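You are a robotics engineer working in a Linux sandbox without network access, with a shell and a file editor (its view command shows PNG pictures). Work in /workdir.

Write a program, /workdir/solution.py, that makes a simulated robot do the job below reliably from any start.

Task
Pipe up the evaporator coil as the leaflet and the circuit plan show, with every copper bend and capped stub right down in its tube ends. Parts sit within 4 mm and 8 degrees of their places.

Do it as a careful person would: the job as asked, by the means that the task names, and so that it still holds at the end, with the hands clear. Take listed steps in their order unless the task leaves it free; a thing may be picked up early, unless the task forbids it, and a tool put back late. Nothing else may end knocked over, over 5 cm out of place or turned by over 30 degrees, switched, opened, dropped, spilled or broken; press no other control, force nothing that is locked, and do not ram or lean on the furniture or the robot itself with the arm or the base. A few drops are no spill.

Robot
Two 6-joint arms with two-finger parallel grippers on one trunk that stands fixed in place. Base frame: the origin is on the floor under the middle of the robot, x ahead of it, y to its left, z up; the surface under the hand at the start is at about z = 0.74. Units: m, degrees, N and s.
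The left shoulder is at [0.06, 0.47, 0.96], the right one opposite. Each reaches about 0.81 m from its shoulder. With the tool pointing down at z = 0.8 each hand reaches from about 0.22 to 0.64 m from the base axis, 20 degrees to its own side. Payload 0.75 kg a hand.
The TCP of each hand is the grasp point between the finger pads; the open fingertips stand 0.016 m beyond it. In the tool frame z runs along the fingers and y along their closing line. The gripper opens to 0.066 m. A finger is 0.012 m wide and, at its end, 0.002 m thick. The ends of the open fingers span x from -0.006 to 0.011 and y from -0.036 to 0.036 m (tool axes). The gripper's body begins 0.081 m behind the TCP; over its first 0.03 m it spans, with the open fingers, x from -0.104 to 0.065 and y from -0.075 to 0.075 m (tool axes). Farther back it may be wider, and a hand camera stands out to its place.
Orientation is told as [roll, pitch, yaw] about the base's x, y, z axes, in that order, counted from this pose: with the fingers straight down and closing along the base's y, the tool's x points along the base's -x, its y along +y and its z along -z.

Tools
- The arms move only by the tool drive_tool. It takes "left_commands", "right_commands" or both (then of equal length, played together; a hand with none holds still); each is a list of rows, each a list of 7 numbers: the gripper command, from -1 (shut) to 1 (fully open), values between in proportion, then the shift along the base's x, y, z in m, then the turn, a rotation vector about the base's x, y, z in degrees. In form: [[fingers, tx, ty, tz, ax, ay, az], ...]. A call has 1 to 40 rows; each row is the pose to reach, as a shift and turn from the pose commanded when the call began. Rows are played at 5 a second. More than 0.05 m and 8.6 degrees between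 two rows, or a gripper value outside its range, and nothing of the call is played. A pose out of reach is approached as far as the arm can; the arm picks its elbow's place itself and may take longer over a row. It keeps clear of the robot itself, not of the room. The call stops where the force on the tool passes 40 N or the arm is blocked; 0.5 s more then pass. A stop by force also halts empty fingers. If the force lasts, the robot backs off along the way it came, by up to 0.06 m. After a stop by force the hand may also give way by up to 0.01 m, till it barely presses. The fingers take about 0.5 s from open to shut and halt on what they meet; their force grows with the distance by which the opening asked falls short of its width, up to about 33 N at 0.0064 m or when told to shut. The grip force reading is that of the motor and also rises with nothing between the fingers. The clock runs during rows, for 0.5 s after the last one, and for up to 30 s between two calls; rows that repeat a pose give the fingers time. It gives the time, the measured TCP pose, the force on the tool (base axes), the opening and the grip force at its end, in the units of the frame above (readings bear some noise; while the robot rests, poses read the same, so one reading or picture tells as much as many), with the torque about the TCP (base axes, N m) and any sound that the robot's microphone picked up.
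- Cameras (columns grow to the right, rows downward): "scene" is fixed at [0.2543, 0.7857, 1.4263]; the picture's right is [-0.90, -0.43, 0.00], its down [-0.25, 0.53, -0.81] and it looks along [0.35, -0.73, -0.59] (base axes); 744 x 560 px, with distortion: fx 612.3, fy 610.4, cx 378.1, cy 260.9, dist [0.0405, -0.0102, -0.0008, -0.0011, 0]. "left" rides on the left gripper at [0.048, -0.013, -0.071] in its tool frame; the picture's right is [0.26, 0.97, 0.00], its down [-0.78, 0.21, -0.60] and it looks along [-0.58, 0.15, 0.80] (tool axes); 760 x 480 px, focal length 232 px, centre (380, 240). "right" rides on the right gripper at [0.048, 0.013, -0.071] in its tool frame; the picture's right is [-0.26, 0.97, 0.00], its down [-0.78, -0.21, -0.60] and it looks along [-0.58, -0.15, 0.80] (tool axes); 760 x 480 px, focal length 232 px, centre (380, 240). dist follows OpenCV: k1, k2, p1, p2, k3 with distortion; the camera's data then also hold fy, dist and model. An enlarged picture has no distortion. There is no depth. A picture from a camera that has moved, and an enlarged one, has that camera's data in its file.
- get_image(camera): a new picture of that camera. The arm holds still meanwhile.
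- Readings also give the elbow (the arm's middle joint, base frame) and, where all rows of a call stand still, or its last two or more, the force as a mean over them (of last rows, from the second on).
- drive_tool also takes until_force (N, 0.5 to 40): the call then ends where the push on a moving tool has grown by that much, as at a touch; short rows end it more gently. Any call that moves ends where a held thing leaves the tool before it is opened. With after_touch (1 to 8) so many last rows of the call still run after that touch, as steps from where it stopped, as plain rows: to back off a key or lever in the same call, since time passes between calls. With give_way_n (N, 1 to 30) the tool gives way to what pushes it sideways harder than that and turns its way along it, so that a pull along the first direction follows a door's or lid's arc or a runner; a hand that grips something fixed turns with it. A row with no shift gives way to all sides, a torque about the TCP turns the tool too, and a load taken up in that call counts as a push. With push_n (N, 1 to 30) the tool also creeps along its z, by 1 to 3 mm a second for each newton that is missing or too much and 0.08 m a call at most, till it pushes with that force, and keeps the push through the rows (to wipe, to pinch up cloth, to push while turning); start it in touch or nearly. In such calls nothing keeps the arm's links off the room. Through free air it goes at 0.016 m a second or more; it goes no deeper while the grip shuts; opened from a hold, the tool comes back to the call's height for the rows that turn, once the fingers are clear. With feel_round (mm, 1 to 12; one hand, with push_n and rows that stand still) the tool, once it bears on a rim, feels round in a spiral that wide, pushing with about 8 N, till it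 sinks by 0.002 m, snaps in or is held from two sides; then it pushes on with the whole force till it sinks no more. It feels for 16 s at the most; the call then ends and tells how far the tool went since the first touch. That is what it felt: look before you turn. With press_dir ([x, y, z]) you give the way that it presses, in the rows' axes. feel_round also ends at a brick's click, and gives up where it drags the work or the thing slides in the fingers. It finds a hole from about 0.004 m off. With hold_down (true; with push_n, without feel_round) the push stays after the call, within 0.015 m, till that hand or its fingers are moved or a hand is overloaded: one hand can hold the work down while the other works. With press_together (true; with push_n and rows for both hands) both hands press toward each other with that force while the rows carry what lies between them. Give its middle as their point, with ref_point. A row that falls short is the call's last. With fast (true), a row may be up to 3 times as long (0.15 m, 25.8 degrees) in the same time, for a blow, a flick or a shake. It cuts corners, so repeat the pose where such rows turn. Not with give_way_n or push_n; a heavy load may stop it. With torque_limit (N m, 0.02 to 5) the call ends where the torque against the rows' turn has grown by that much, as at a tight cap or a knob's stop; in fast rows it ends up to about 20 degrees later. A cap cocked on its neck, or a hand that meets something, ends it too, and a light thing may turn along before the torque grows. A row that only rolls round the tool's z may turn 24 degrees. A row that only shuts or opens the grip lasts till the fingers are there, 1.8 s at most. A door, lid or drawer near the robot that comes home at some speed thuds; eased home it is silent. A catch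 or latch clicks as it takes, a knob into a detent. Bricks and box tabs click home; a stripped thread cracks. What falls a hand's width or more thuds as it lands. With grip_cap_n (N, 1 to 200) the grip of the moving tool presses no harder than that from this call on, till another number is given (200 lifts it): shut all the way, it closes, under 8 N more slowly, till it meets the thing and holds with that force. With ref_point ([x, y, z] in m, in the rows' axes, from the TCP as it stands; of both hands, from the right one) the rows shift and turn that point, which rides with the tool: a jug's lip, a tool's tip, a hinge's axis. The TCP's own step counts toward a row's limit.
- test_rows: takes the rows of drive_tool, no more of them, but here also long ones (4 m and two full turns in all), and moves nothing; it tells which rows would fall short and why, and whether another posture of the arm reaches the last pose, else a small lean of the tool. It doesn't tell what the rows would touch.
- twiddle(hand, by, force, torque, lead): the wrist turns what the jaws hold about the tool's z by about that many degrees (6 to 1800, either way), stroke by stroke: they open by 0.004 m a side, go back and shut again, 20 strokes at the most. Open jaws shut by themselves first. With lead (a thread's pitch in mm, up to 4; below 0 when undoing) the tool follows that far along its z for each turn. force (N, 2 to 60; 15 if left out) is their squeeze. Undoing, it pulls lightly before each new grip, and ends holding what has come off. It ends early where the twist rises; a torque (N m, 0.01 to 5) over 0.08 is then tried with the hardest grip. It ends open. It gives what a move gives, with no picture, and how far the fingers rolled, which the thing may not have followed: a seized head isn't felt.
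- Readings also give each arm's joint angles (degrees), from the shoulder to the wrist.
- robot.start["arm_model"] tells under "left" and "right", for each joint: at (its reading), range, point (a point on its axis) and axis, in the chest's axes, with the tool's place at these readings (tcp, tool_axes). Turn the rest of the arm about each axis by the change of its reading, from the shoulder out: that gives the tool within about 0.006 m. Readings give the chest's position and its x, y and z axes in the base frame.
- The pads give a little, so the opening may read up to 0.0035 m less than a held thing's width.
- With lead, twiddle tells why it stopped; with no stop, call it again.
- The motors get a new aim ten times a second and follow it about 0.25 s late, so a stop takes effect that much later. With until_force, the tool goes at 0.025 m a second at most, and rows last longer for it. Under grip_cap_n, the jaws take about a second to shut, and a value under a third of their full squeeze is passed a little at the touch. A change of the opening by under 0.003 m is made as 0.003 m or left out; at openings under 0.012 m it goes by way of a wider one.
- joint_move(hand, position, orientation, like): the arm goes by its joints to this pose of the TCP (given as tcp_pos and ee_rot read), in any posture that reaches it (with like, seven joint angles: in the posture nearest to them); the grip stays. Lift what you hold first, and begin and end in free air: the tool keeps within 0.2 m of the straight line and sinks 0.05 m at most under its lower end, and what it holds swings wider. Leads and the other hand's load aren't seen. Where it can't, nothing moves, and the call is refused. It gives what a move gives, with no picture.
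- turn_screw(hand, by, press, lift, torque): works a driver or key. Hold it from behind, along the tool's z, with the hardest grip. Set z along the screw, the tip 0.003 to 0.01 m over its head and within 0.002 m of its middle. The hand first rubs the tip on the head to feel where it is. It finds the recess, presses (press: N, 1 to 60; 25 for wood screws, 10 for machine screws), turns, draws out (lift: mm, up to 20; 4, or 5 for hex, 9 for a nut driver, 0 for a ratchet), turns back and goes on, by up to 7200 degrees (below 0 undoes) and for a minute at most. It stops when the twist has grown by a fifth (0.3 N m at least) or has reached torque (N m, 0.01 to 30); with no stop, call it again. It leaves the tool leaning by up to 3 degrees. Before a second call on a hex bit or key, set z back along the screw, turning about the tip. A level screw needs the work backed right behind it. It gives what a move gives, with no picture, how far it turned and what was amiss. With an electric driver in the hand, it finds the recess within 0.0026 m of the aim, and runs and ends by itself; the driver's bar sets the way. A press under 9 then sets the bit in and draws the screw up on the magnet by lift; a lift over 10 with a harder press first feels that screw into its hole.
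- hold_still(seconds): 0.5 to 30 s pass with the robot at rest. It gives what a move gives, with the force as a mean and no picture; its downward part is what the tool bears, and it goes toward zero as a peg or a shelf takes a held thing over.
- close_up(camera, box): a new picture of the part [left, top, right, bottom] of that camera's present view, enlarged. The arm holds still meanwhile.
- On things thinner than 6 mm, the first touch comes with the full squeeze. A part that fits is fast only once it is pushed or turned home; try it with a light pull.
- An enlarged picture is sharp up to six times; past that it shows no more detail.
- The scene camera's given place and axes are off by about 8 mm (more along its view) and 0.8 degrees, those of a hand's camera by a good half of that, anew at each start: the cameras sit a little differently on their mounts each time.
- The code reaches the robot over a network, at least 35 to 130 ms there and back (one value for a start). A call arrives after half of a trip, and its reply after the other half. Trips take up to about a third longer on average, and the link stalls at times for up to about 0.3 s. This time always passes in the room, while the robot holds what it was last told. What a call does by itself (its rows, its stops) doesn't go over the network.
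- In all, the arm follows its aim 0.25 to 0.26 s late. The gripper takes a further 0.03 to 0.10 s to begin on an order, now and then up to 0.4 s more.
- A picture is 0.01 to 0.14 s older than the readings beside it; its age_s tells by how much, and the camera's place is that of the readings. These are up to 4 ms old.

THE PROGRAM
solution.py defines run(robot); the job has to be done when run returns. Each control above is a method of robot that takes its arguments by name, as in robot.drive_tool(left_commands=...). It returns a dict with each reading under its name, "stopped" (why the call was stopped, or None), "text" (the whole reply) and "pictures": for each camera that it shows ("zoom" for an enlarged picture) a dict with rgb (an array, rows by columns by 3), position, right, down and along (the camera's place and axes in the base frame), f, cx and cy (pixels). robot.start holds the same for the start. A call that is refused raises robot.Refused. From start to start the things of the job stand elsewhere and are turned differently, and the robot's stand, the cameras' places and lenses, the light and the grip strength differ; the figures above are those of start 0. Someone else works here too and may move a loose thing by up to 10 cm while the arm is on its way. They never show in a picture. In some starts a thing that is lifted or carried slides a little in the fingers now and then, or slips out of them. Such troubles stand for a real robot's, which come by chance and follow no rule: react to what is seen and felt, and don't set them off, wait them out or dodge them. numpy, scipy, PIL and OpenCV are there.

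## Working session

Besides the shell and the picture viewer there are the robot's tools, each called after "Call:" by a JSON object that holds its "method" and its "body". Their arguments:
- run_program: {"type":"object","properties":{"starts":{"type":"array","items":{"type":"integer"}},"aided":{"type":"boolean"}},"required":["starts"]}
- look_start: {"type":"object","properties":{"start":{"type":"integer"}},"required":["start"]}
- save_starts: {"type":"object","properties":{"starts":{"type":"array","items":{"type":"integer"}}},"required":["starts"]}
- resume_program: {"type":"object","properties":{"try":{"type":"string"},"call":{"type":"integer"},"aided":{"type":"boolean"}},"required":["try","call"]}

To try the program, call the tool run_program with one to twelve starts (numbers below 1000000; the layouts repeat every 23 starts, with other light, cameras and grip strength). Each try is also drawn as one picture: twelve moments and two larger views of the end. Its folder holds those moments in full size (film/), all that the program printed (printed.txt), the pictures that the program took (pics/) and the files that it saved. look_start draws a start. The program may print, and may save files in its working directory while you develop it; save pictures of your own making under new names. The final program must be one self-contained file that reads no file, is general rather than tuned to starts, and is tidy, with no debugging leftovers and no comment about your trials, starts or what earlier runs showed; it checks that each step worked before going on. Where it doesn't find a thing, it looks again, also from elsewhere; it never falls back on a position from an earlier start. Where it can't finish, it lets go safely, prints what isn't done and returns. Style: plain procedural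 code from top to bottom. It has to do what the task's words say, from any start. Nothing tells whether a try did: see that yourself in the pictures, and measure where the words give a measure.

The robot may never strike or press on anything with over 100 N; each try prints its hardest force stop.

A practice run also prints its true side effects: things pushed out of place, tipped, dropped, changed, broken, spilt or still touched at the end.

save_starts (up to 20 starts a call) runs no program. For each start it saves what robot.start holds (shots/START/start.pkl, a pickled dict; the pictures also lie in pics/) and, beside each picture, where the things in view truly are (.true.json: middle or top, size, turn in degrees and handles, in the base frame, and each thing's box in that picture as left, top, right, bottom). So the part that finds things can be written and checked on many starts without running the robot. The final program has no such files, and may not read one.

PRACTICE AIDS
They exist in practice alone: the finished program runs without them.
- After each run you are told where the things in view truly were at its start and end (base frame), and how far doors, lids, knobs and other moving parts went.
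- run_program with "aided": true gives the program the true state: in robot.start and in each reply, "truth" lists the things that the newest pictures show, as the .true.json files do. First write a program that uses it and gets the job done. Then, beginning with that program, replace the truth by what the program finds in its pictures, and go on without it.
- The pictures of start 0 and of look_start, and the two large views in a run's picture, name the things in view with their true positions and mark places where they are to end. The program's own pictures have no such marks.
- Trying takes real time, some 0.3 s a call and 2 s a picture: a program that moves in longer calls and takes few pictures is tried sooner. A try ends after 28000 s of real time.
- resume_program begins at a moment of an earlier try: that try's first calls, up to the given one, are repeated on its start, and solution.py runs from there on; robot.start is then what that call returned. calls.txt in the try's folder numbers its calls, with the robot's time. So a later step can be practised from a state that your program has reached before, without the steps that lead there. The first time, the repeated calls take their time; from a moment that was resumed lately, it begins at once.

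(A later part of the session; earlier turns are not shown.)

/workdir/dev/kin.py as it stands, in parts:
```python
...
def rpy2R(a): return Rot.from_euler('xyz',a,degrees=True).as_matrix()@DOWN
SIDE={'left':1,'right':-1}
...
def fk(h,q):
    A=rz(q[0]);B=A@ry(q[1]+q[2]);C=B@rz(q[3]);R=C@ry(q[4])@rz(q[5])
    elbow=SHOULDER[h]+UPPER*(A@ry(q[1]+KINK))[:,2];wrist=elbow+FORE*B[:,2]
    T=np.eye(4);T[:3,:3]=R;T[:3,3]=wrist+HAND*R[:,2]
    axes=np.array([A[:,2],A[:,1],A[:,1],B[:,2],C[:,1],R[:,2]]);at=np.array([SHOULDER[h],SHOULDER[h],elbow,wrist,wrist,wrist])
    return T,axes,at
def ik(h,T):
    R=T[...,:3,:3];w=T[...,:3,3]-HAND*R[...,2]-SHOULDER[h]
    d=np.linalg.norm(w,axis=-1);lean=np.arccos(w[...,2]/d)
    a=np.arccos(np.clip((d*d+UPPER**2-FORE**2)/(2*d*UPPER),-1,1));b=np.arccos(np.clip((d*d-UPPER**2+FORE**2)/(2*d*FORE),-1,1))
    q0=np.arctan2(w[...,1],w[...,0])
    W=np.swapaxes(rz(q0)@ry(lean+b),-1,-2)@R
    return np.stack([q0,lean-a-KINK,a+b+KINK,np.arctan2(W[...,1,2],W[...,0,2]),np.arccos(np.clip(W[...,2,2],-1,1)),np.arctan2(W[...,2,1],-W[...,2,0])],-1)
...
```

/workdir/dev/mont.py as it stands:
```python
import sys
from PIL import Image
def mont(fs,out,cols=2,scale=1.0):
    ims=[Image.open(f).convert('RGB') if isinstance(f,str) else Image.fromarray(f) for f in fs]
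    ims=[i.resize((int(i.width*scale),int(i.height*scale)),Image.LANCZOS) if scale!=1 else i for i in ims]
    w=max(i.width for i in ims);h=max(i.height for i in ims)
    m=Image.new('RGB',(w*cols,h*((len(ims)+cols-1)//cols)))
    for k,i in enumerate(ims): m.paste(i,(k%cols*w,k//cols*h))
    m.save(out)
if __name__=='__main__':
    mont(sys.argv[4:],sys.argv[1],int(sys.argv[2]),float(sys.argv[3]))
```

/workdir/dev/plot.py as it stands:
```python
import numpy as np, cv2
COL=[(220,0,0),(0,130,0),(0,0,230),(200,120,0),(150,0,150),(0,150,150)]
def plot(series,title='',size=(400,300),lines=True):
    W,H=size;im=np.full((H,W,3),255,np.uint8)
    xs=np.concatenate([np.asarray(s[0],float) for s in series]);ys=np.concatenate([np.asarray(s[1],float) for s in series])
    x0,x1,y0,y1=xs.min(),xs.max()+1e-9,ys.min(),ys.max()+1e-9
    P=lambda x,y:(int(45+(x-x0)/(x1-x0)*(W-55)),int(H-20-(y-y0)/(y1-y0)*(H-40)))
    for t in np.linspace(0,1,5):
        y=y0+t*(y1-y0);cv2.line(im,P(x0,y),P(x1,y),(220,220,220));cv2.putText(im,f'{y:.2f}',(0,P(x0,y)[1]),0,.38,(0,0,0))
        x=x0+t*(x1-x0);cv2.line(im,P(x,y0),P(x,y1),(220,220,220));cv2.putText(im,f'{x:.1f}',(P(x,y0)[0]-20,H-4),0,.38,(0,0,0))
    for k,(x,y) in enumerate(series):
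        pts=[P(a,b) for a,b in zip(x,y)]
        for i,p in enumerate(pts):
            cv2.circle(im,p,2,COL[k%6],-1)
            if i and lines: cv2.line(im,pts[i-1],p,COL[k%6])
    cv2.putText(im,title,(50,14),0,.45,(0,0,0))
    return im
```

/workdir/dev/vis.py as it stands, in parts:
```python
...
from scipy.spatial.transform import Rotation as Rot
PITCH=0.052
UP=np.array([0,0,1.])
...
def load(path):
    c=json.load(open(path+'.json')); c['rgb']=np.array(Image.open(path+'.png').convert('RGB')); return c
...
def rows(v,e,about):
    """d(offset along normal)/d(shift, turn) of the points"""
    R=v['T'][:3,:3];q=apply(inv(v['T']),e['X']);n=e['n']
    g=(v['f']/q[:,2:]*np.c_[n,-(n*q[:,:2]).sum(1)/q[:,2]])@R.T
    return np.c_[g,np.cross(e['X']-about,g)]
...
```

View /workdir/start0/pics/000_scene.png

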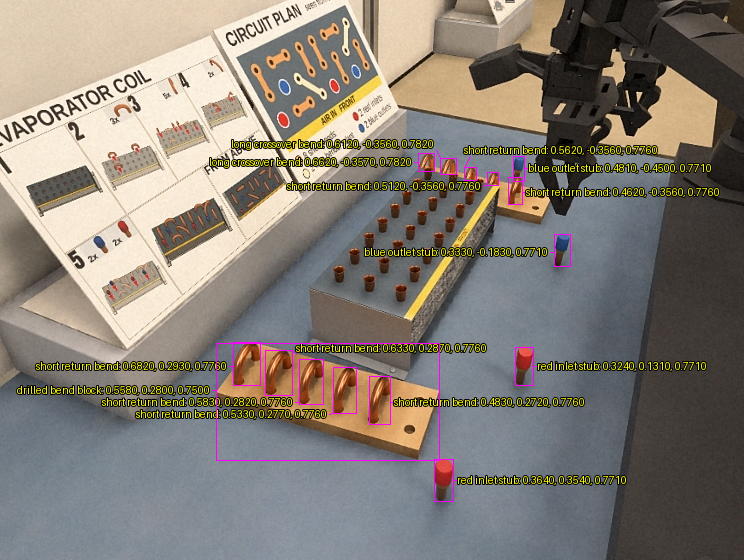

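```bash
cd /workdir; cat dev/c.py dev/j.py dev/k.py dev/h.py dev/g.py dev/f.py; cat solution.py | tail -40; ls runs/006_start0/pics | grep -v json; cat shots/0/pics/000_scene.true.json | head -c 2500
```

```text
import sys; sys.path.insert(0,'dev')
from vis import *
import pickle
from mont import mont
G=np.array([[(1-r)*PITCH,(3.5-k)*PITCH,0] for r in range(3) for k in range(8)])
out=[];res={}
for i in range(12):
    s=pickle.load(open(f'shots/{i}/start.pkl','rb'))
    v=view_of(s['pictures']['scene'])
    a,b=hue(v['img'])
    best=None
    xs=np.arange(0.3,0.9,0.002); ys=np.arange(-.5,.5,0.002)
    X=np.stack([*np.meshgrid(xs,ys,indexing='ij'),np.full((len(xs),len(ys)),0.86)],-1)
    m=sample(np.clip(a,0,.4),project(v,X)[0])
    m=cv2.GaussianBlur(m,(0,0),2)-cv2.GaussianBlur(m,(0,0),8)
    for yaw in np.radians(np.arange(-25,25,.5)):
        K=np.zeros((141,221),np.float32)
        g=np.round(apply(flat(0,0,0,yaw),G)/0.002).astype(int)
        K[g[:,0]+70,g[:,1]+110]=1
        c=cv2.filter2D(m,-1,K,borderType=cv2.BORDER_CONSTANT)
        j=np.unravel_index(c.argmax(),c.shape)
        if best is None or c[j]>best[0]: best=(c[j],xs[j[0]],ys[j[1]],yaw)
    print(i,np.round(best[:3],3),np.degrees(best[3]).round(1)); res[i]=best[1:]
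    im=v['rgb'].copy()
    for u in project(v,apply(flat(best[1],best[2],.86,best[3]),G))[0]: cv2.circle(im,tuple(np.round(u).astype(int)),2,(0,255,0),-1)
    out.append(im)
pickle.dump(res,open('dev/coils.pkl','wb'))
mont(out,'pics/a.png',4,0.55)
import sys,time,pickle; sys.path.insert(0,'dev')
from vis import *
from mont import mont
np.set_printoptions(precision=4,suppress=True,linewidth=200)
prof=[(-0.020,0.0063),(-0.0165,0.0065),(-0.013,0.0078),(-0.003,0.0077),(0,0.0095)]
C=flat(0.577,-0.05,0.86,-0.007)
sock=put([turned(prof,'copper',g) for g in GRID],C)
gain=balance(load('runs/001_start0/pics/000_scene'))
v=view_of(load('runs/001_start0/pics/003_zoom'),gain);T0=v['T'].copy()
e=register(v,sock,[.003,.002,.001,.001],(0.012,0.015),about=C[:3,3]);print(gap(v['T'],T0));tags(v,e)
w=view_of(load('runs/001_start0/pics/009_zoom'),gain);w['T']=v['T']
def block_bodies(spans):
    B=[slab([-.052,-.145,0],[.052,.145,.02],'wood')]
    for k,s in enumerate(spans):
        b=bend_body(s,sunk=0.012);o=np.array([0,-0.075+0.05*k,0.008])
        B.append(dict(b,c=b['c']+o,rings=b['rings']+o))
    return B
B=block_bodies([PITCH]*5)
T,E,A=fit([w],B,range(6),flat(.558+.01,.28,.74,np.radians(-84)),[.02,.02,.01,.02,.02,.03],[.003,.002,.001,.001,.001])
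print(T[:3,3],Rot.from_matrix(T[:3,:3]).as_euler('xyz',degrees=True));tags(w,E[0],E[0]['own']>1);tags(w,E[0],E[0]['own']==1)
out=[draw(v,e,sock,1),draw(w,E[0],B,1)]
# plan views
for z in (0.84,0.74):
    s=0.0008;x,y=np.meshgrid(np.arange(.3,-.29,-s),np.arange(.3,-.29,-s),indexing='ij')
    u=view_of(load('runs/001_start0/pics/000_scene'),gain);u['T']=v['T']
    im=sample((v if z>.8 else u)['rgb'],project(v if z>.8 else u,apply(C,np.stack([x,y,0*x+z-.86],-1)))[0])
    for k in range(-28,30,4):
        p=int((.3-k*.01)/s);cv2.line(im,(p,0),(p,999),(0,255,255));cv2.line(im,(0,p),(999,p),(0,255,255));cv2.putText(im,str(k*10),(p+2,12),0,.4,(255,0,0));cv2.putText(im,str(k*10),(2,p-2),0,.4,(255,0,0))
    out.append(im)
mont(out,'pics/a.png',2)
# hand views
gain=balance(load('runs/003_start0/pics/000_left'))
for f in ('002_left','005_left','011_left','018_left'):
    u=view_of(load('runs/003_start0/pics/'+f),gain)
    u['T'][:3,3]+=[.012,-.008,0]
    e=register(u,sock,[.003,.002,.001,.001],(0.008,0.02))
    T2,E,A=fit([u],B,range(6),T,[.01,.01,.01,.02,.02,.03],[.003,.002,.001,.001,.001])
    print(f,T2[:3,3],Rot.from_matrix(T2[:3,:3]).as_euler('xyz',degrees=True),len(E[0]['d']))
import sys,time,pickle; sys.path.insert(0,'dev')
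import vis
from vis import *
from mont import mont
np.set_printoptions(precision=4,suppress=True,linewidth=200)
P=dict(pitch=0.052,cz=0.86,span=0.052,leg=0.0245,r=0.00625,bx=.572,by=.268,byaw=np.radians(-84),bias=0.,rx=.551,ry=-.368,ryaw=np.radians(-90),sh=0.02,r0=.0063,r2=.0078,r4=.0095,cshift=0.)
def model(P):
    prof=[(-P['sh'],P['r0']),(-0.0165,P['r0']),(-0.013,P['r2']),(-0.003,P['r2']),(0,P['r4'])]
    B=put([turned(prof,'copper',g*P['pitch']/.052) for g in GRID],flat(0.577,-0.05,P['cz'],-0.007))
    for T,spans in ((flat(P['bx'],P['by'],.74,P['byaw']),[1]*5),(flat(P['rx'],P['ry'],.74,P['ryaw']),[1,1,1,2**.5,2**.5])):
        L=[slab([-.052,-.145,0],[.052,.145,.02],'wood')]
        for k,s in enumerate(spans):
            b=bend_body(s*P['span'],P['r'],P['leg'],sunk=0.012);o=np.array([0,-0.075+0.05*k,0.008])
            L.append(dict(b,c=b['c']+o,rings=b['rings']+o))
        B+=put(L,T)
    return B
V=[]
g=balance(load('runs/001_start0/pics/000_scene'))
V.append([view_of(load('runs/001_start0/pics/'+f),g) for f in ('003_zoom','009_zoom')])
g=balance(load('runs/003_start0/pics/000_left'))
for fs in (('002_left','003_zoom'),('005_left','006_zoom'),('011_left',),('018_left',)):
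    V.append([view_of(load('runs/003_start0/pics/'+f),g) for f in fs]);V[-1][0]['T'][:3,3]+=[.012,-.008,0]
log=pickle.load(open('runs/004_start0/calib.pkl','rb'))
for l in log[::2]:
    V.append([view_of(l['pic'],balance(load('runs/003_start0/pics/000_'+l['h'])))]);V[-1][0]['T'][:3,3]+=[.02,-.015 if l['h']=='left' else -0.034,0]
B=model(P)
for vs in V:
    register(vs[0],B[:24],[.003,.002,.001],(0.006,0.015),about=np.array([.577,-.05,.86]))
    for v in vs: v['T']=vs[0]['T']
names=list(P)
def moved(e,name):
    P2=dict(P);P2[name]+=1e-4;B2=model(P2);d=np.zeros_like(e['X'])
    for k in np.unique(e['own']):
        m=e['own']==k
        a=apply(B[k-1]['T'],B[k-1]['rings']).reshape(-1,3);b=apply(B2[k-1]['T'],B2[k-1]['rings']).reshape(-1,3)
        if len(a)==8: d[m]=apply(B2[k-1]['T']@inv(B[k-1]['T']),e['X'][m])-e['X'][m]
        else: d[m]=(b-a)[np.argmin(np.linalg.norm(e['X'][m][:,None]-a,axis=2),1)]
    return d/1e-4
for reach in (.008,.006,.004,.003,.002,.001,.001,.001):
    J=[];D=[];S=[]
    for i,vs in enumerate(V):
        for v in vs:
            e=edges(v,B,None,reach);G=rows(v,e,v['T'][:3,3])
            j=np.zeros((len(G),len(P)+6*len(V)));j[:,len(P)+6*i:][:,:6]=-G
            for n,name in enumerate(names):
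                j[:,n]=1e3 if name=='bias' else 1e3*e['n'].sum(1) if name=='cshift' else (moved(e,name)*G[:,:3]).sum(1)
            J.append(j);D.append(e['d']);S.append(np.maximum(.6,e['px']/3))
    J=np.concatenate(J);D=np.concatenate(D)
    prior=np.diag(np.r_[[1e4 if reach<.004 or n in ('bx','by','rx','ry','ryaw','byaw','cz') else 1e12 for n in names],np.full(6*len(V),1e3)])
    x,r,A=solve(J,D,np.concatenate(S),prior,np.zeros(len(prior)))
    for n,name in enumerate(names): P[name]=x[n] if name in('bias','cshift') else P[name]+x[n]
    for i,vs in enumerate(V):
        T=nudge(vs[0]['T'],x[len(P)+6*i:][:6],vs[0]['T'][:3,3])
        for v in vs: v['T']=T
    B=model(P)
    print(len(r),np.median(np.abs(r)).round(3),{k:round(float(v*1e3),2) for k,v in P.items()})
mont([draw(v,None,B,1) for v in (V[0][0],V[0][1],V[1][1],V[2][1],V[4][0],V[-2][0])],'pics/a.png',2)
import sys,time,pickle; sys.path.insert(0,'dev')
from vis import *
from kin import *
from plot import plot
from mont import mont
from scipy.optimize import least_squares
np.set_printoptions(precision=2,suppress=True,linewidth=200)
data=pickle.load(open('dev/cal.pkl','rb'))
K=np.array([1e3]*3+[57.3]*3)
out=[]
for (st,h),D in data.items():
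    for d in D:
        d['q']=ik(h,d['Tr']);d['F']=load_terms(h,d['q']);d['cam']=inv(d['Tr'])@d['T0']
    def pred(p,d):
        tau=d['F']@np.array([5,3.3,1.0,-0.05])
        q=d['q']+p[12:18]+p[18:24]*tau
        T=nudge(fk(h,q)[0],p[:6],np.array([.55,0,.9]))
        return T@d['cam']@nudge(np.eye(4),p[6:12],np.zeros(3))
    sig=np.r_[[.03]*3,.01,.01,.03,[.005]*3,[.01]*3,[.02]*6,[.01]*6]
    def res(p): return np.r_[np.concatenate([gap(d['T'],pred(p,d))/np.repeat([.0005,.003],3) for d in D]),p/sig]
    r=least_squares(res,np.zeros(24),loss='soft_l1',x_scale=sig)
    p=r.x
    print(st,h,'base',p[:6]*K,'cam',p[6:12]*K,'off',p[12:18]*57.3,'flex',p[18:]*57.3)
    E=np.array([gap(d['T'],pred(p,d))*K for d in D]);print('  res',np.median(np.abs(E),0)*1.5)
    out.append(plot([(np.arange(len(E)),E[:,j].clip(-5,5)) for j in range(3)],f'{st}{h} mm'))
    out.append(plot([(np.arange(len(E)),E[:,3+j].clip(-5,5)) for j in range(3)],'deg'))
mont(out,'pics/a.png',4)
import sys,time,pickle; sys.path.insert(0,'dev')
from vis import *
from kin import *
from plot import plot
from mont import mont
from scipy.optimize import least_squares
np.set_printoptions(precision=2,suppress=True,linewidth=200)
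def rd(h,r): return pose(rpy2R(r[h+'_ee_rot']),r[h+'_tcp_pos'])
coils=pickle.load(open('dev/coils.pkl','rb'))
prof=[(-0.020,0.0063),(-0.0165,0.0065),(-0.013,0.0078),(-0.003,0.0077),(0,0.0095)]
data={}
for st,run in ((0,'004_start0'),(1,'004_start1'),(1,'005_start1')):
    s=pickle.load(open(f'shots/{st}/start.pkl','rb'))
    C=flat(coils[st][0]-[.02,0][st],coils[st][1]+[.0,0][st],0.866,coils[st][2]);bodies=put([turned(prof,'copper',g) for g in GRID],C)
    for l in pickle.load(open(f'runs/{run}/calib.pkl','rb')):
        if l['pic'] is None: continue
        h=l['h']
        v=view_of(l['pic'],balance(s['pictures'][h]));T0=v['T'].copy();Tr=rd(h,l.get('r2',l['r']))
        e=register(v,bodies,[.003,.002,.001,.001],(0.012,0.04))
        data.setdefault((st,h),[]).append(dict(Tr=Tr,T0=T0,T=v['T'],qc=ik(h,pose(l['cmd'][1],l['cmd'][0])),n=len(e['d'])))
pickle.dump(data,open('dev/cal.pkl','wb'))
import sys,time,pickle; sys.path.insert(0,'dev')
from vis import *
from kin import *
from plot import plot
from mont import mont
np.set_printoptions(precision=2,suppress=True,linewidth=200)
log=pickle.load(open('runs/005_start1/calib.pkl','rb'))
def rd(h,r): return pose(rpy2R(r[h+'_ee_rot']),r[h+'_tcp_pos'])
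out=[]
for h in SIDE:
    L=[l for l in log if l['h']==h]
    qc=np.degrees([ik(h,pose(l['cmd'][1],l['cmd'][0])) for l in L])
    q1=np.degrees([ik(h,rd(h,l['r'])) for l in L]);q2=np.degrees([ik(h,rd(h,l['r2'])) for l in L])
    qj=np.array([l['r2'][h+'_joint angles'] for l in L])[:,[0,1,3,4,5,6]]*[-SIDE[h],1,1,-SIDE[h],1,-SIDE[h]]
    print((q2-qj).mean(0),(q2-qj).std(0))
    for j in range(6):
        out.append(plot([(qc[:,j],q1[:,j]-qc[:,j]),(qc[:,j],q2[:,j]-qc[:,j])],f'{h} joint {j}'))
s=pickle.load(open('shots/1/start.pkl','rb'));coils=pickle.load(open('dev/coils.pkl','rb'))
prof=[(-0.020,0.0063),(-0.0165,0.0065),(-0.013,0.0078),(-0.003,0.0077),(0,0.0095)]
C=flat(coils[1][0],coils[1][1],0.866,coils[1][2]);bodies=put([turned(prof,'copper',g) for g in GRID],C)
h='left';Q=[];D=None
for l in log[:32]:
    v=view_of(l['pic'],balance(s['pictures'][h]));T0=v['T'].copy();Tr=rd(h,l['r2'])
    if D is not None: v['T']=D@T0
    e=register(v,bodies,[.003,.002,.001,.001],(0.012,0.04) if D is None else (.004,.02))
    if D is None: D=v['T']@inv(T0)
    Tt=inv(D)@v['T']@inv(T0)@Tr
    Q.append(np.r_[np.degrees(ik(h,Tr)),np.degrees(ik(h,Tt)),gap(Tt,Tr)*([1e3]*3+[57.3]*3)])
Q=np.array(Q)
for j in range(6): out.append(plot([(Q[:,j],Q[:,6+j]-Q[:,j])],f'true-read joint {j}'))
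out.append(plot([(np.arange(32),Q[:,12+j]) for j in range(3)],'true-read mm'))
out.append(plot([(np.arange(32),Q[:,15+j]) for j in range(3)],'true-read deg'))
mont(out,'pics/a.png',4)
    A=rz(q[0]);B=A@ry(q[1]+q[2]);C=B@rz(q[3]);R=C@ry(q[4])@rz(q[5])
    elbow=SHOULDER[h]+UPPER*(A@ry(q[1]+KINK))[:,2];wrist=elbow+FORE*B[:,2]
    T=np.eye(4);T[:3,:3]=R;T[:3,3]=wrist+HAND*R[:,2]
    axes=np.array([A[:,2],A[:,1],A[:,1],B[:,2],C[:,1],R[:,2]]);at=np.array([SHOULDER[h],SHOULDER[h],elbow,wrist,wrist,wrist])
    return T,axes,at
def ik(h,T):
    R=T[...,:3,:3];w=T[...,:3,3]-HAND*R[...,2]-SHOULDER[h]
    d=np.linalg.norm(w,axis=-1);lean=np.arccos(w[...,2]/d)
    a=np.arccos(np.clip((d*d+UPPER**2-FORE**2)/(2*d*UPPER),-1,1));b=np.arccos(np.clip((d*d-UPPER**2+FORE**2)/(2*d*FORE),-1,1))
    q0=np.arctan2(w[...,1],w[...,0])
    W=np.swapaxes(rz(q0)@ry(lean+b),-1,-2)@R
    return np.stack([q0,lean-a-KINK,a+b+KINK,np.arctan2(W[...,1,2],W[...,0,2]),np.arccos(np.clip(W[...,2,2],-1,1)),np.arctan2(W[...,2,1],-W[...,2,0])],-1)
def load_terms(h,q):
    T,ax,at=fk(h,q)
    dirs=np.array([(at[2]-at[1])/UPPER,(at[3]-at[2])/FORE,T[:3,2],T[:3,0]])
    F=-np.cross(ax[:,None],dirs[None])[...,2]
    F[2:,0]=0;F[3:,1]=0
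    return F
def zoom(robot,cam,pic,X,size):
    q=np.array([pic['right'],pic['down'],pic['along']])@(np.array(X)-pic['position'])
    u=pic['f']*q[:2]/q[2]+[pic['cx'],pic['cy']];w=pic['f']*size/q[2]/2
    return robot.close_up(camera=cam,box=[int(u[0]-w*1.32),int(u[1]-w),int(u[0]+w*1.32),int(u[1]+w)])
def run(robot):
    init(robot); sc=robot.start['pictures']['scene']
    h='left'
    move(robot,'right',[0.3,-0.45,1.05],rpy2R([0,0,0]))
    for g in (1,0.2,-0.4,-1):
        move(robot,h,[0.30,0.28,0.95],rpy2R([0,0,0]),g=g,hold=4)
        robot.close_up(camera=h,box=[255,130,475,270])
    move(robot,h,[0.335,0.131,0.825],rpy2R([0,0,0]),g=1,hold=2)
    robot.get_image(camera=h)
    move(robot,h,[0.335,0.131,0.95],rpy2R([0,0,0]),g=1,hold=2)
    zoom(robot,'scene',sc,[0.324,0.131,0.771],0.12)
    zoom(robot,'scene',sc,[0.364,0.354,0.771],0.12)
    p=np.array([0.55,0.15,0.98]);d=p-sc['position'];d/=np.linalg.norm(d)
    z=np.array([0.75,0,-.66]);z-=d*(z@d);z/=np.linalg.norm(z)
    for R in (np.c_[np.cross(-d,z),-d,z],np.c_[d,np.cross(z,d),z]):
        r=move(robot,h,p,R,g=-0.4,hold=2)
        zoom(robot,'scene',sc,p-0.08*z,0.24)
        pickle.dump({k:v for k,v in r.items() if k!='truth'},open('r%d.pkl'%(R[:,0]@d>.5),'wb'))
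000_left.png
000_right.png
000_scene.png
004_zoom.png
006_zoom.png
008_zoom.png
011_zoom.png
013_left.png
015_zoom.png
016_zoom.png
019_zoom.png
021_zoom.png
{"time_s": 0.0, "things": [{"name": "short return bend", "centre": [0.483, 0.272, 0.776], "size": [0.065, 0.012, 0.057], "yaw": -84.0, "tilt": 0, "foot_top_z": [0.748, 0.805], "box": [369, 376, 390, 424]}, {"name": "short return bend", "centre": [0.533, 0.277, 0.776], "size": [0.065, 0.012, 0.057], "yaw": -84.0, "tilt": 0, "foot_top_z": [0.748, 0.805], "box": [333, 367, 356, 413]}, {"name": "short return bend", "centre": [0.583, 0.282, 0.776], "size": [0.065, 0.012, 0.057], "yaw": -84.0, "tilt": 0, "foot_top_z": [0.748, 0.805], "box": [299, 359, 323, 404]}, {"name": "short return bend", "centre": [0.633, 0.287, 0.776], "size": [0.065, 0.012, 0.057], "yaw": -84.0, "tilt": 0, "foot_top_z": [0.748, 0.805], "box": [265, 350, 292, 395]}, {"name": "short return bend", "centre": [0.682, 0.293, 0.776], "size": [0.065, 0.012, 0.057], "yaw": -84.0, "tilt": 0, "foot_top_z": [0.748, 0.805], "box": [233, 342, 260, 385]}, {"name": "red inlet stub", "centre": [0.364, 0.354, 0.771], "size": [0.021, 0.021, 0.062], "yaw": 62.0, "tilt": 0, "foot_top_z": [0.74, 0.802], "box": [434, 459, 453, 501]}, {"name": "red inlet stub", "centre": [0.324, 0.131, 0.771], "size": [0.021, 0.021, 0.062], "yaw": -39.0, "tilt": 0, "foot_top_z": [0.74, 0.802], "box": [515, 347, 533, 385]}, {"name": "short return bend", "centre": [0.462, -0.356, 0.776], "size": [0.065, 0.012, 0.057], "yaw": -90.0, "tilt": 0, "foot_top_z": [0.748, 0.805], "box": [508, 177, 522, 204]}, {"name": "short return bend", "centre": [0.512, -0.356, 0.776], "size": [0.065, 0.012, 0.057], "yaw": -90.0, "tilt": 0, "foot_top_z": [0.748, 0.805], "box": [487, 172, 498, 185]}, {"name": "short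 return bend", "centre": [0.562, -0.356, 0.776], "size": [0.065, 0.012, 0.057], "yaw": -90.0, "tilt": 0, "foot_top_z": [0.748, 0.805], "box": [464, 167, 476, 180]}, {"name": "long crossover bend", "centre": [0.612, -0.356, 0.782], "size": [0.086, 0.012, 0.067], "yaw": -90.0, "tilt": 0, "foot_top_z": [0.748, 0.815], "box": [440, 158, 456, 174]}, {"name": "long crossover bend", "centre": [0.662, -0.357, 0.782], "size": [0.086, 0.012, 0.067], "yaw": -90.0, "tilt": 0, "foot_top_z": [0.748, 0.815], "box": [418, 153, 434, 171]}, {"name": "blue outlet stub", "centre": [0.333, -0.183, 0.771], "size": [0.021, 0.021, 0.062], "yaw": 46.0, "tilt": 0, "foot_top_z": [0.74, 0.802], "box": [554, 234, 570, 266]}, {"name": "blue outlet stub", "centre": [0.481, -0.45, 0.771], "size": [0.021, 0.021, 0.062], "yaw": -138.0, "tilt": 0, "foot_top_z": [0.74, 0.802], 
```

```bash
cd /workdir; python3 dev/mont.py pics/a.png 3 0.7 runs/006_start0/pics/004_zoom.png runs/006_start0/pics/011_zoom.png runs/006_start0/pics/013_left.png runs/006_start0/pics/015_zoom.png runs/006_start0/pics/019_zoom.png runs/006_start0/pics/021_zoom.png; ls runs/001_start0/pics runs/003_start0/pics | grep -v json | tr '\n' ' '
```

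```text
runs/001_start0/pics: 000_left.png 000_right.png 000_scene.png 001_zoom.png 002_zoom.png 003_zoom.png 004_zoom.png 005_zoom.png 006_zoom.png 007_zoom.png 008_zoom.png 009_zoom.png  runs/003_start0/pics: 000_left.png 000_right.png 000_scene.png 002_left.png 003_zoom.png 005_left.png 006_zoom.png 008_scene.png 011_left.png 012_zoom.png 015_zoom.png 017_zoom.png 018_left.png 
```

View /workdir/pics/a.png

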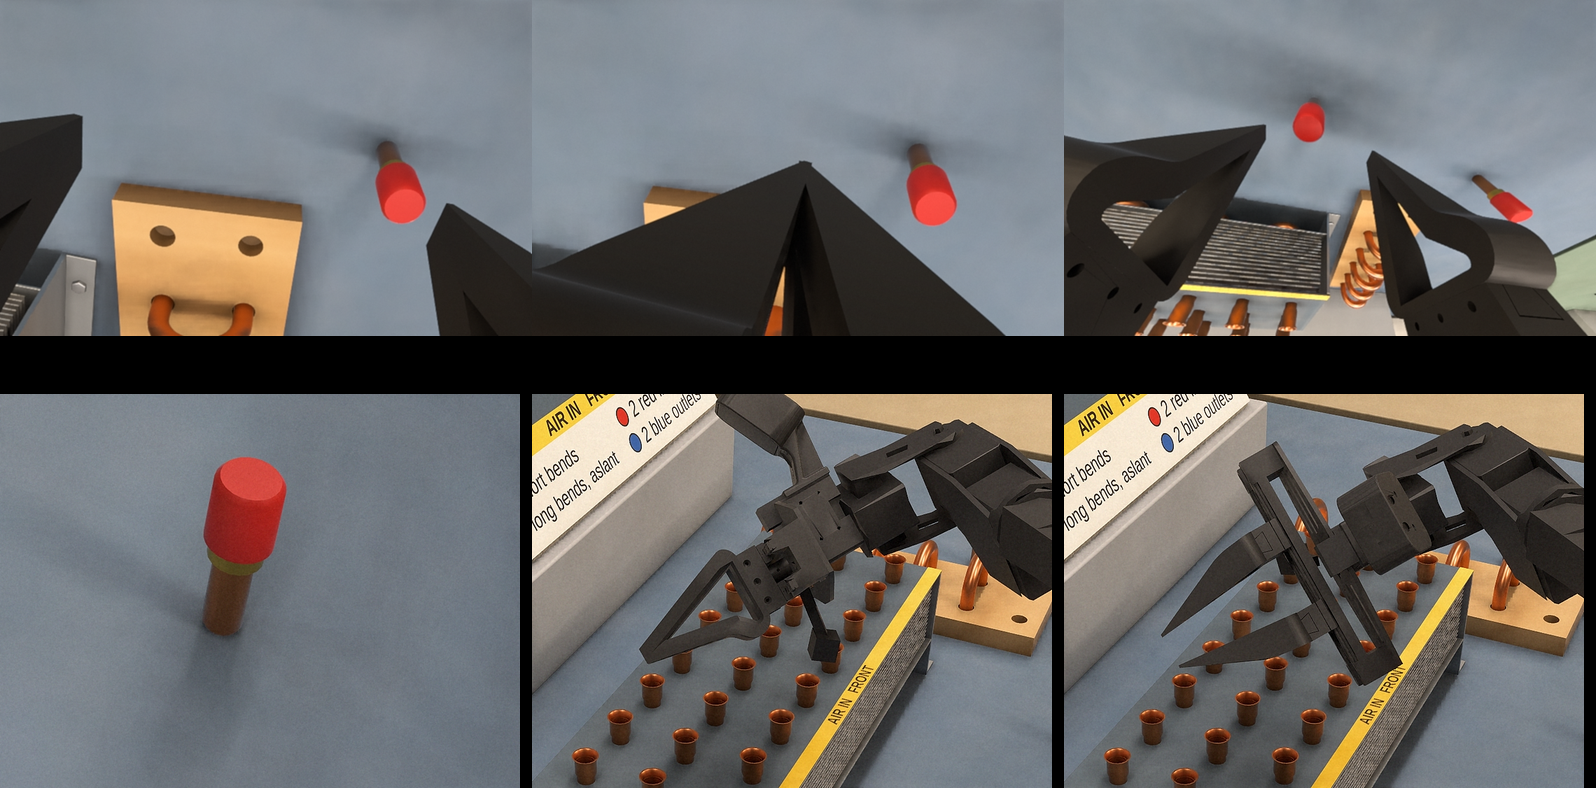

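```bash
cd /workdir; python3 dev/mont.py pics/a.png 3 0.72 runs/001_start0/pics/00[1-9]_zoom.png
```

```text
(no output)
```

View /workdir/pics/a.png

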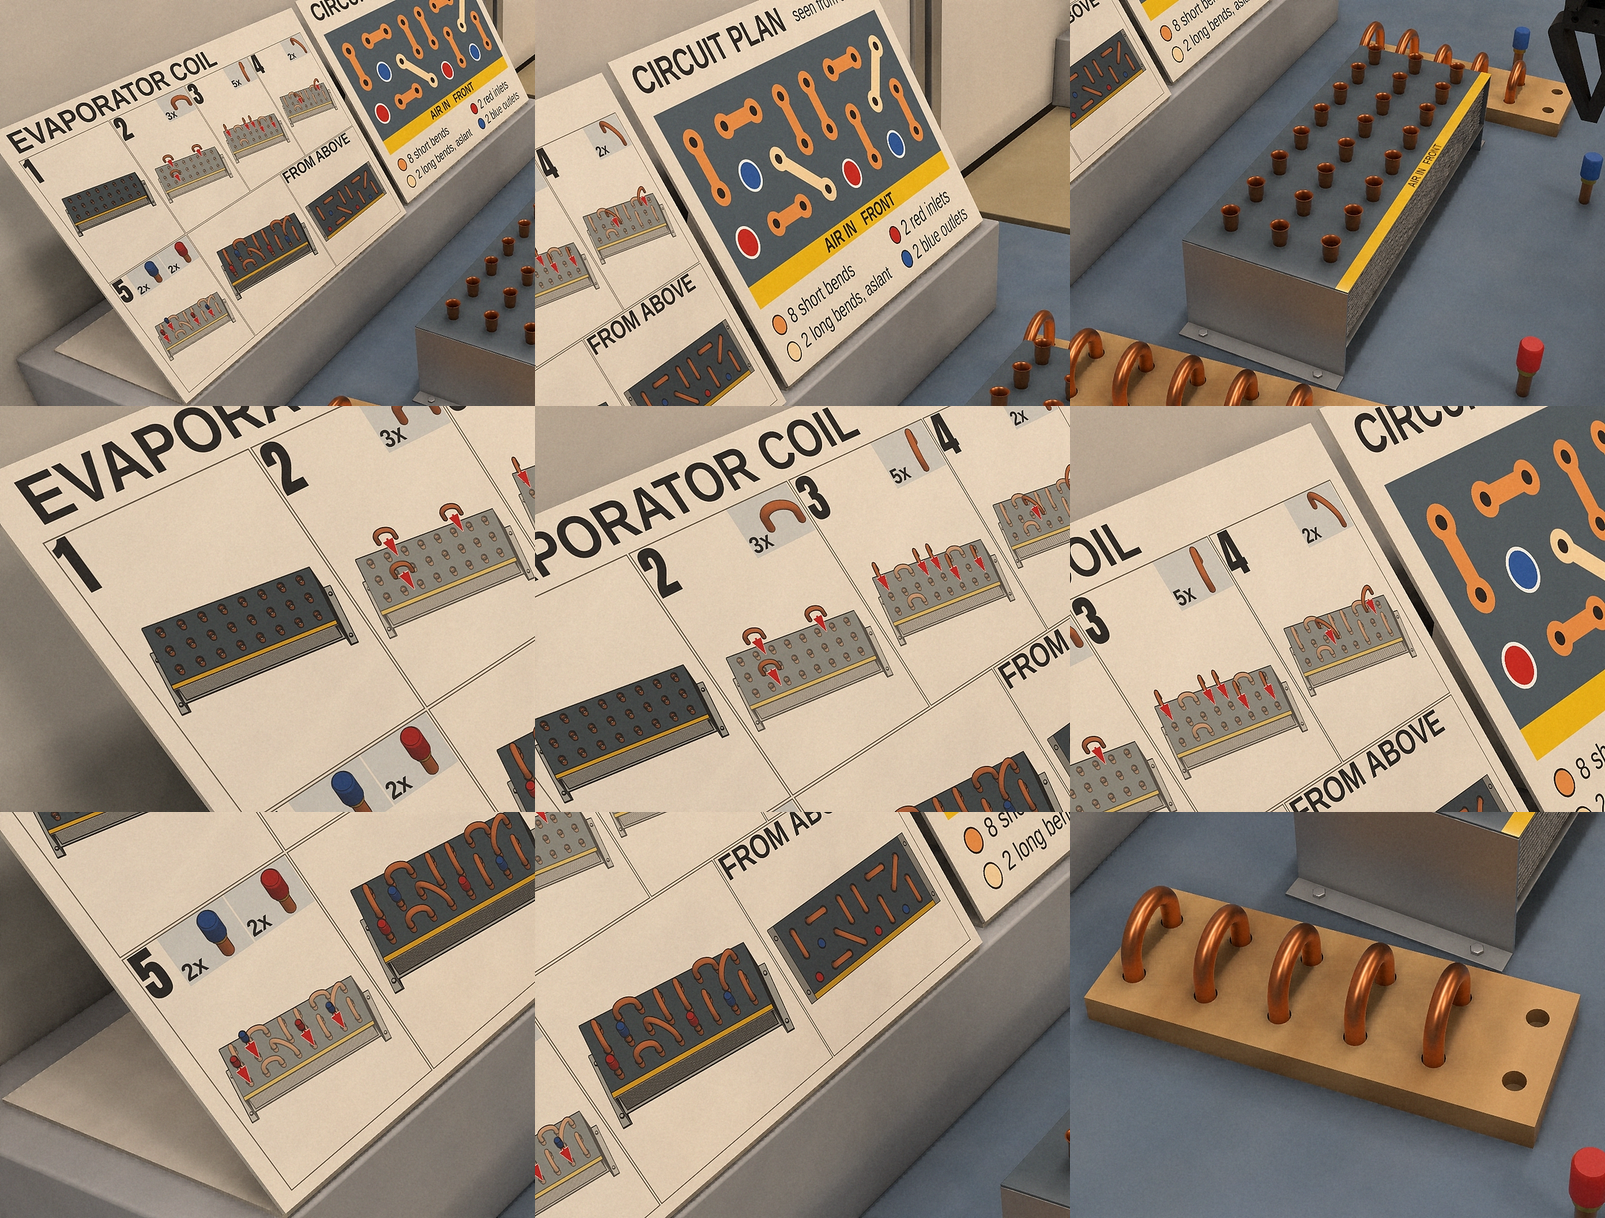

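```bash
cd /workdir; sed -i 's/^PITCH=0.052/PITCH=0.050/; s/^TUBE_R=.*/TUBE_R=0.00635; LEG=0.025/' dev/vis.py; sed -i 's/^prof=.*/prof=[(-0.020,0.0063),(-0.0165,0.0063),(-0.013,0.0074),(-0.003,0.0074),(0,0.009)]/; s/0\.866/0.865/' dev/g.py; time python3 dev/c.py; time python3 dev/g.py; python3 dev/h.py; python3 - <<'E'
import json,pickle
for i in range(12):
    t=json.load(open(f'shots/{i}/pics/000_scene.true.json'))['things']
    s=pickle.load(open(f'shots/{i}/start.pkl','rb'))
    print(i,sorted({tuple(x['foot_top_z']) for x in t if 'stub' in x['name'] or 'bend' in x['name']}),s['pictures']['scene']['position'],s['chest position'])
E
```

```text
0 [ 5.372  0.578 -0.052] -1.5
1 [ 5.606  0.6   -0.052] -0.5
2 [4.598 0.578 0.058] -2.5
3 [ 4.641  0.514 -0.05 ] -5.0
4 [6.248 0.55  0.052] -2.5
5 [4.39  0.562 0.058] 7.5
6 [ 5.763  0.624 -0.042] 1.0
7 [ 6.163  0.592 -0.068] 2.5
8 [ 6.236  0.576 -0.086] -4.5
9 [ 5.245  0.534 -0.052] -8.0
10 [ 5.99   0.554 -0.138] -7.0
11 [ 6.413  0.548 -0.058] -10.5
0 left base [  8.49 -22.13   1.65  -0.12  -0.03  -0.31] cam [ 6.94 -1.55 -3.43 -0.09 -0.12  0.01] off [-0.27  0.09 -0.07 -0.03  1.34  0.53] flex [ 0.    0.03 -0.09  0.27  0.14  0.23]
  res [0.25 0.28 0.46 0.07 0.11 0.09]
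0 right base [  7.19 -22.19   1.88   0.24   0.27  -0.3 ] cam [ 3.36  4.93 -1.8  -0.07  0.48  0.06] off [-0.47 -0.15  0.9   0.68  0.79 -0.72] flex [ 0.   -0.02 -0.08 -0.02  0.17  0.22]
  res [0.28 0.34 0.22 0.06 0.13 0.06]
1 left base [ 4.34 19.04  0.07  0.12  0.06 -0.29] cam [-0.76  5.2   5.37 -0.32 -0.17  0.2 ] off [ 0.12 -0.31  0.24  0.76  0.43  1.65] flex [ 0.    0.02 -0.01  0.49 -0.02  0.41]
  res [0.36 0.34 0.31 0.08 0.11 0.04]
1 right base [ 7.27 31.28 -0.71 -0.14  0.11  0.49] cam [-0.05  6.31  0.93  0.01 -0.1   0.14] off [ 0.42  0.42 -0.07 -3.72  2.39  0.87] flex [ 0.   -0.01 -0.05  0.07 -0.14  0.1 ]
  res [0.25 0.17 0.21 0.06 0.11 0.06]
0 [(0.74, 0.76), (0.74, 0.802), (0.748, 0.805), (0.748, 0.815)] [0.2543 0.7857 1.4263] [-0.0002, -0.0, 0.9598]
1 [(0.74, 0.76), (0.74, 0.802), (0.748, 0.805), (0.748, 0.815)] [ 0.1351 -0.845   1.4949] [0.0001, 0.0, 0.9601]
2 [(0.74, 0.76), (0.74, 0.802), (0.748, 0.805), (0.748, 0.815)] [0.3268 0.5964 1.7425] [0.0, 0.0001, 0.9601]
3 [(0.74, 0.76), (0.74, 0.802), (0.748, 0.805), (0.748, 0.815)] [-0.3633 -0.9574  2.1869] [-0.0, 0.0, 0.9599]
4 [(0.74, 0.76), (0.74, 0.802), (0.748, 0.805), (0.748, 0.815)] [-0.2344 -0.7295  2.3077] [-0.0001, 0.0002, 0.96]
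5 [(0.74, 0.76), (0.74, 0.802), (0.748, 0.805), (0.748, 0.815)] [-0.0559 -0.8083  1.8294] [-0.0, 0.0, 0.96]
6 [(0.74, 0.802), (0.748, 0.805), (0.748, 0.815)] [ 0.079  -0.7665  1.4834] [-0.0, -0.0, 0.9599]
7 [(0.74, 0.76), (0.74, 0.802), (0.748, 0.805), (0.748, 0.815)] [ 0.2016 -0.7242  1.5439] [0.0001, 0.0001, 0.96]
8 [(0.74, 0.76), (0.74, 0.802), (0.748, 0.805), (0.748, 0.815)] [0.269  0.7976 1.7599] [-0.0, 0.0002, 0.9601]
9 [(0.74, 0.76), (0.74, 0.802), (0.748, 0.805), (0.748, 0.815)] [-0.2111  1.3653  2.1035] [0.0001, -0.0, 0.9599]
10 [(0.74, 0.76), (0.74, 0.802), (0.748, 0.805), (0.748, 0.815)] [0.045  0.7656 1.6606] [0.0001, -0.0001, 0.96]
11 [(0.74, 0.76), (0.74, 0.802), (0.748, 0.805), (0.748, 0.815)] [0.3599 0.9134 1.7184] [-0.0001, -0.0001, 0.9599]
real	0m7.997s
user	0m7.941s
sys	0m0.184s

real	0m22.050s
user	0m21.184s
sys	0m2.057s
```

View /workdir/pics/a.png

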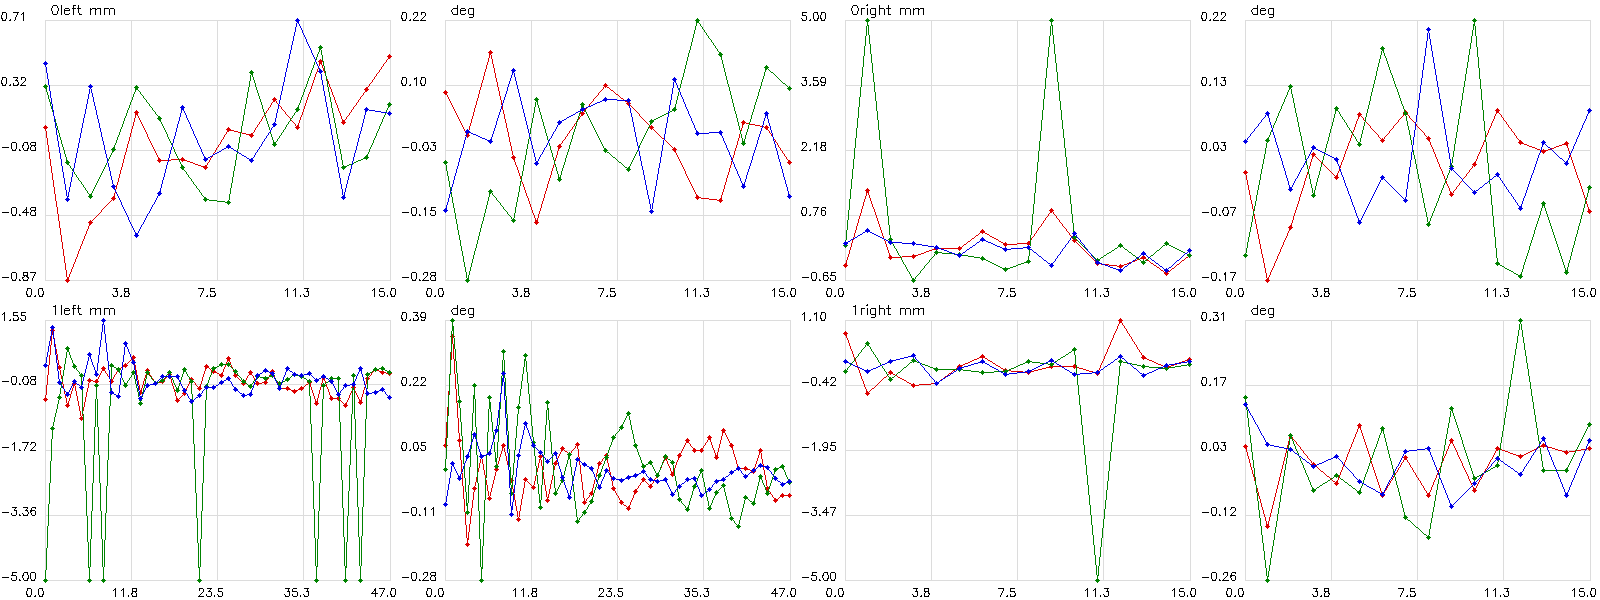

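```bash
cd /workdir; cat > dev/x1.py <<'E'
import pickle,time
def rd(h,r):
    T=np.eye(4);T[:3,:3]=rpy2R(r[h+'_ee_rot']);T[:3,3]=r[h+'_tcp_pos'];return T
def run(robot):
    rng=np.random.default_rng(1)
    q={h:ik(h,rd(h,robot.start)) for h in SIDE};log=[]
    def go(goal,n,hold=0):
        kw={}
        for h in SIDE:
            T0=fk(h,q[h])[0];rows=[]
            for k in range(1,n+1):
                T=fk(h,q[h]+(goal[h]-q[h])*k/n)[0]
                rows.append([0.,*map(float,T[:3,3]-T0[:3,3]),*map(float,Rot.from_matrix(T[:3,:3]@T0[:3,:3].T).as_rotvec(degrees=True))])
            kw[h+'_commands']=rows+[rows[-1]]*hold;q[h]=goal[h]
        r=robot.drive_tool(**kw)
        log.append(dict(n=n,hold=hold,q=dict(q),r={k:v for k,v in r.items() if k not in('truth','pictures','text')}))
        if r['stopped']: print(r['text'])
    for p,rpy in (([.5,.3,.97],[0,-20,0]),([.62,.2,1.0],[-20,-45,-20]),([.35,.25,.95],[0,0,40])):
        base={}
        for h,s in SIDE.items():
            T=np.eye(4);T[:3,:3]=rpy2R(np.array(rpy)*[s,1,s]);T[:3,3]=np.array(p)*[1,s,1];base[h]=ik(h,T)
        go(base,14)
        for rep in range(4):
            d=rng.choice([-1,1],6)
            for i,step in enumerate([1.2,1.2,.4,.2,.1,.1,0,.3,.6,.1]):
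                go({h:q[h]+np.radians(step)*d*(1 if rep%2==0 else 1) for h in SIDE},1 if rep<2 else 3)
            go(base,3)
    pickle.dump(log,open('log.pkl','wb'));print(time.time(),log[-1]['r']['time'])
E
cat dev/kin.py dev/x1.py > solution.py
```

```text
(no output)
```

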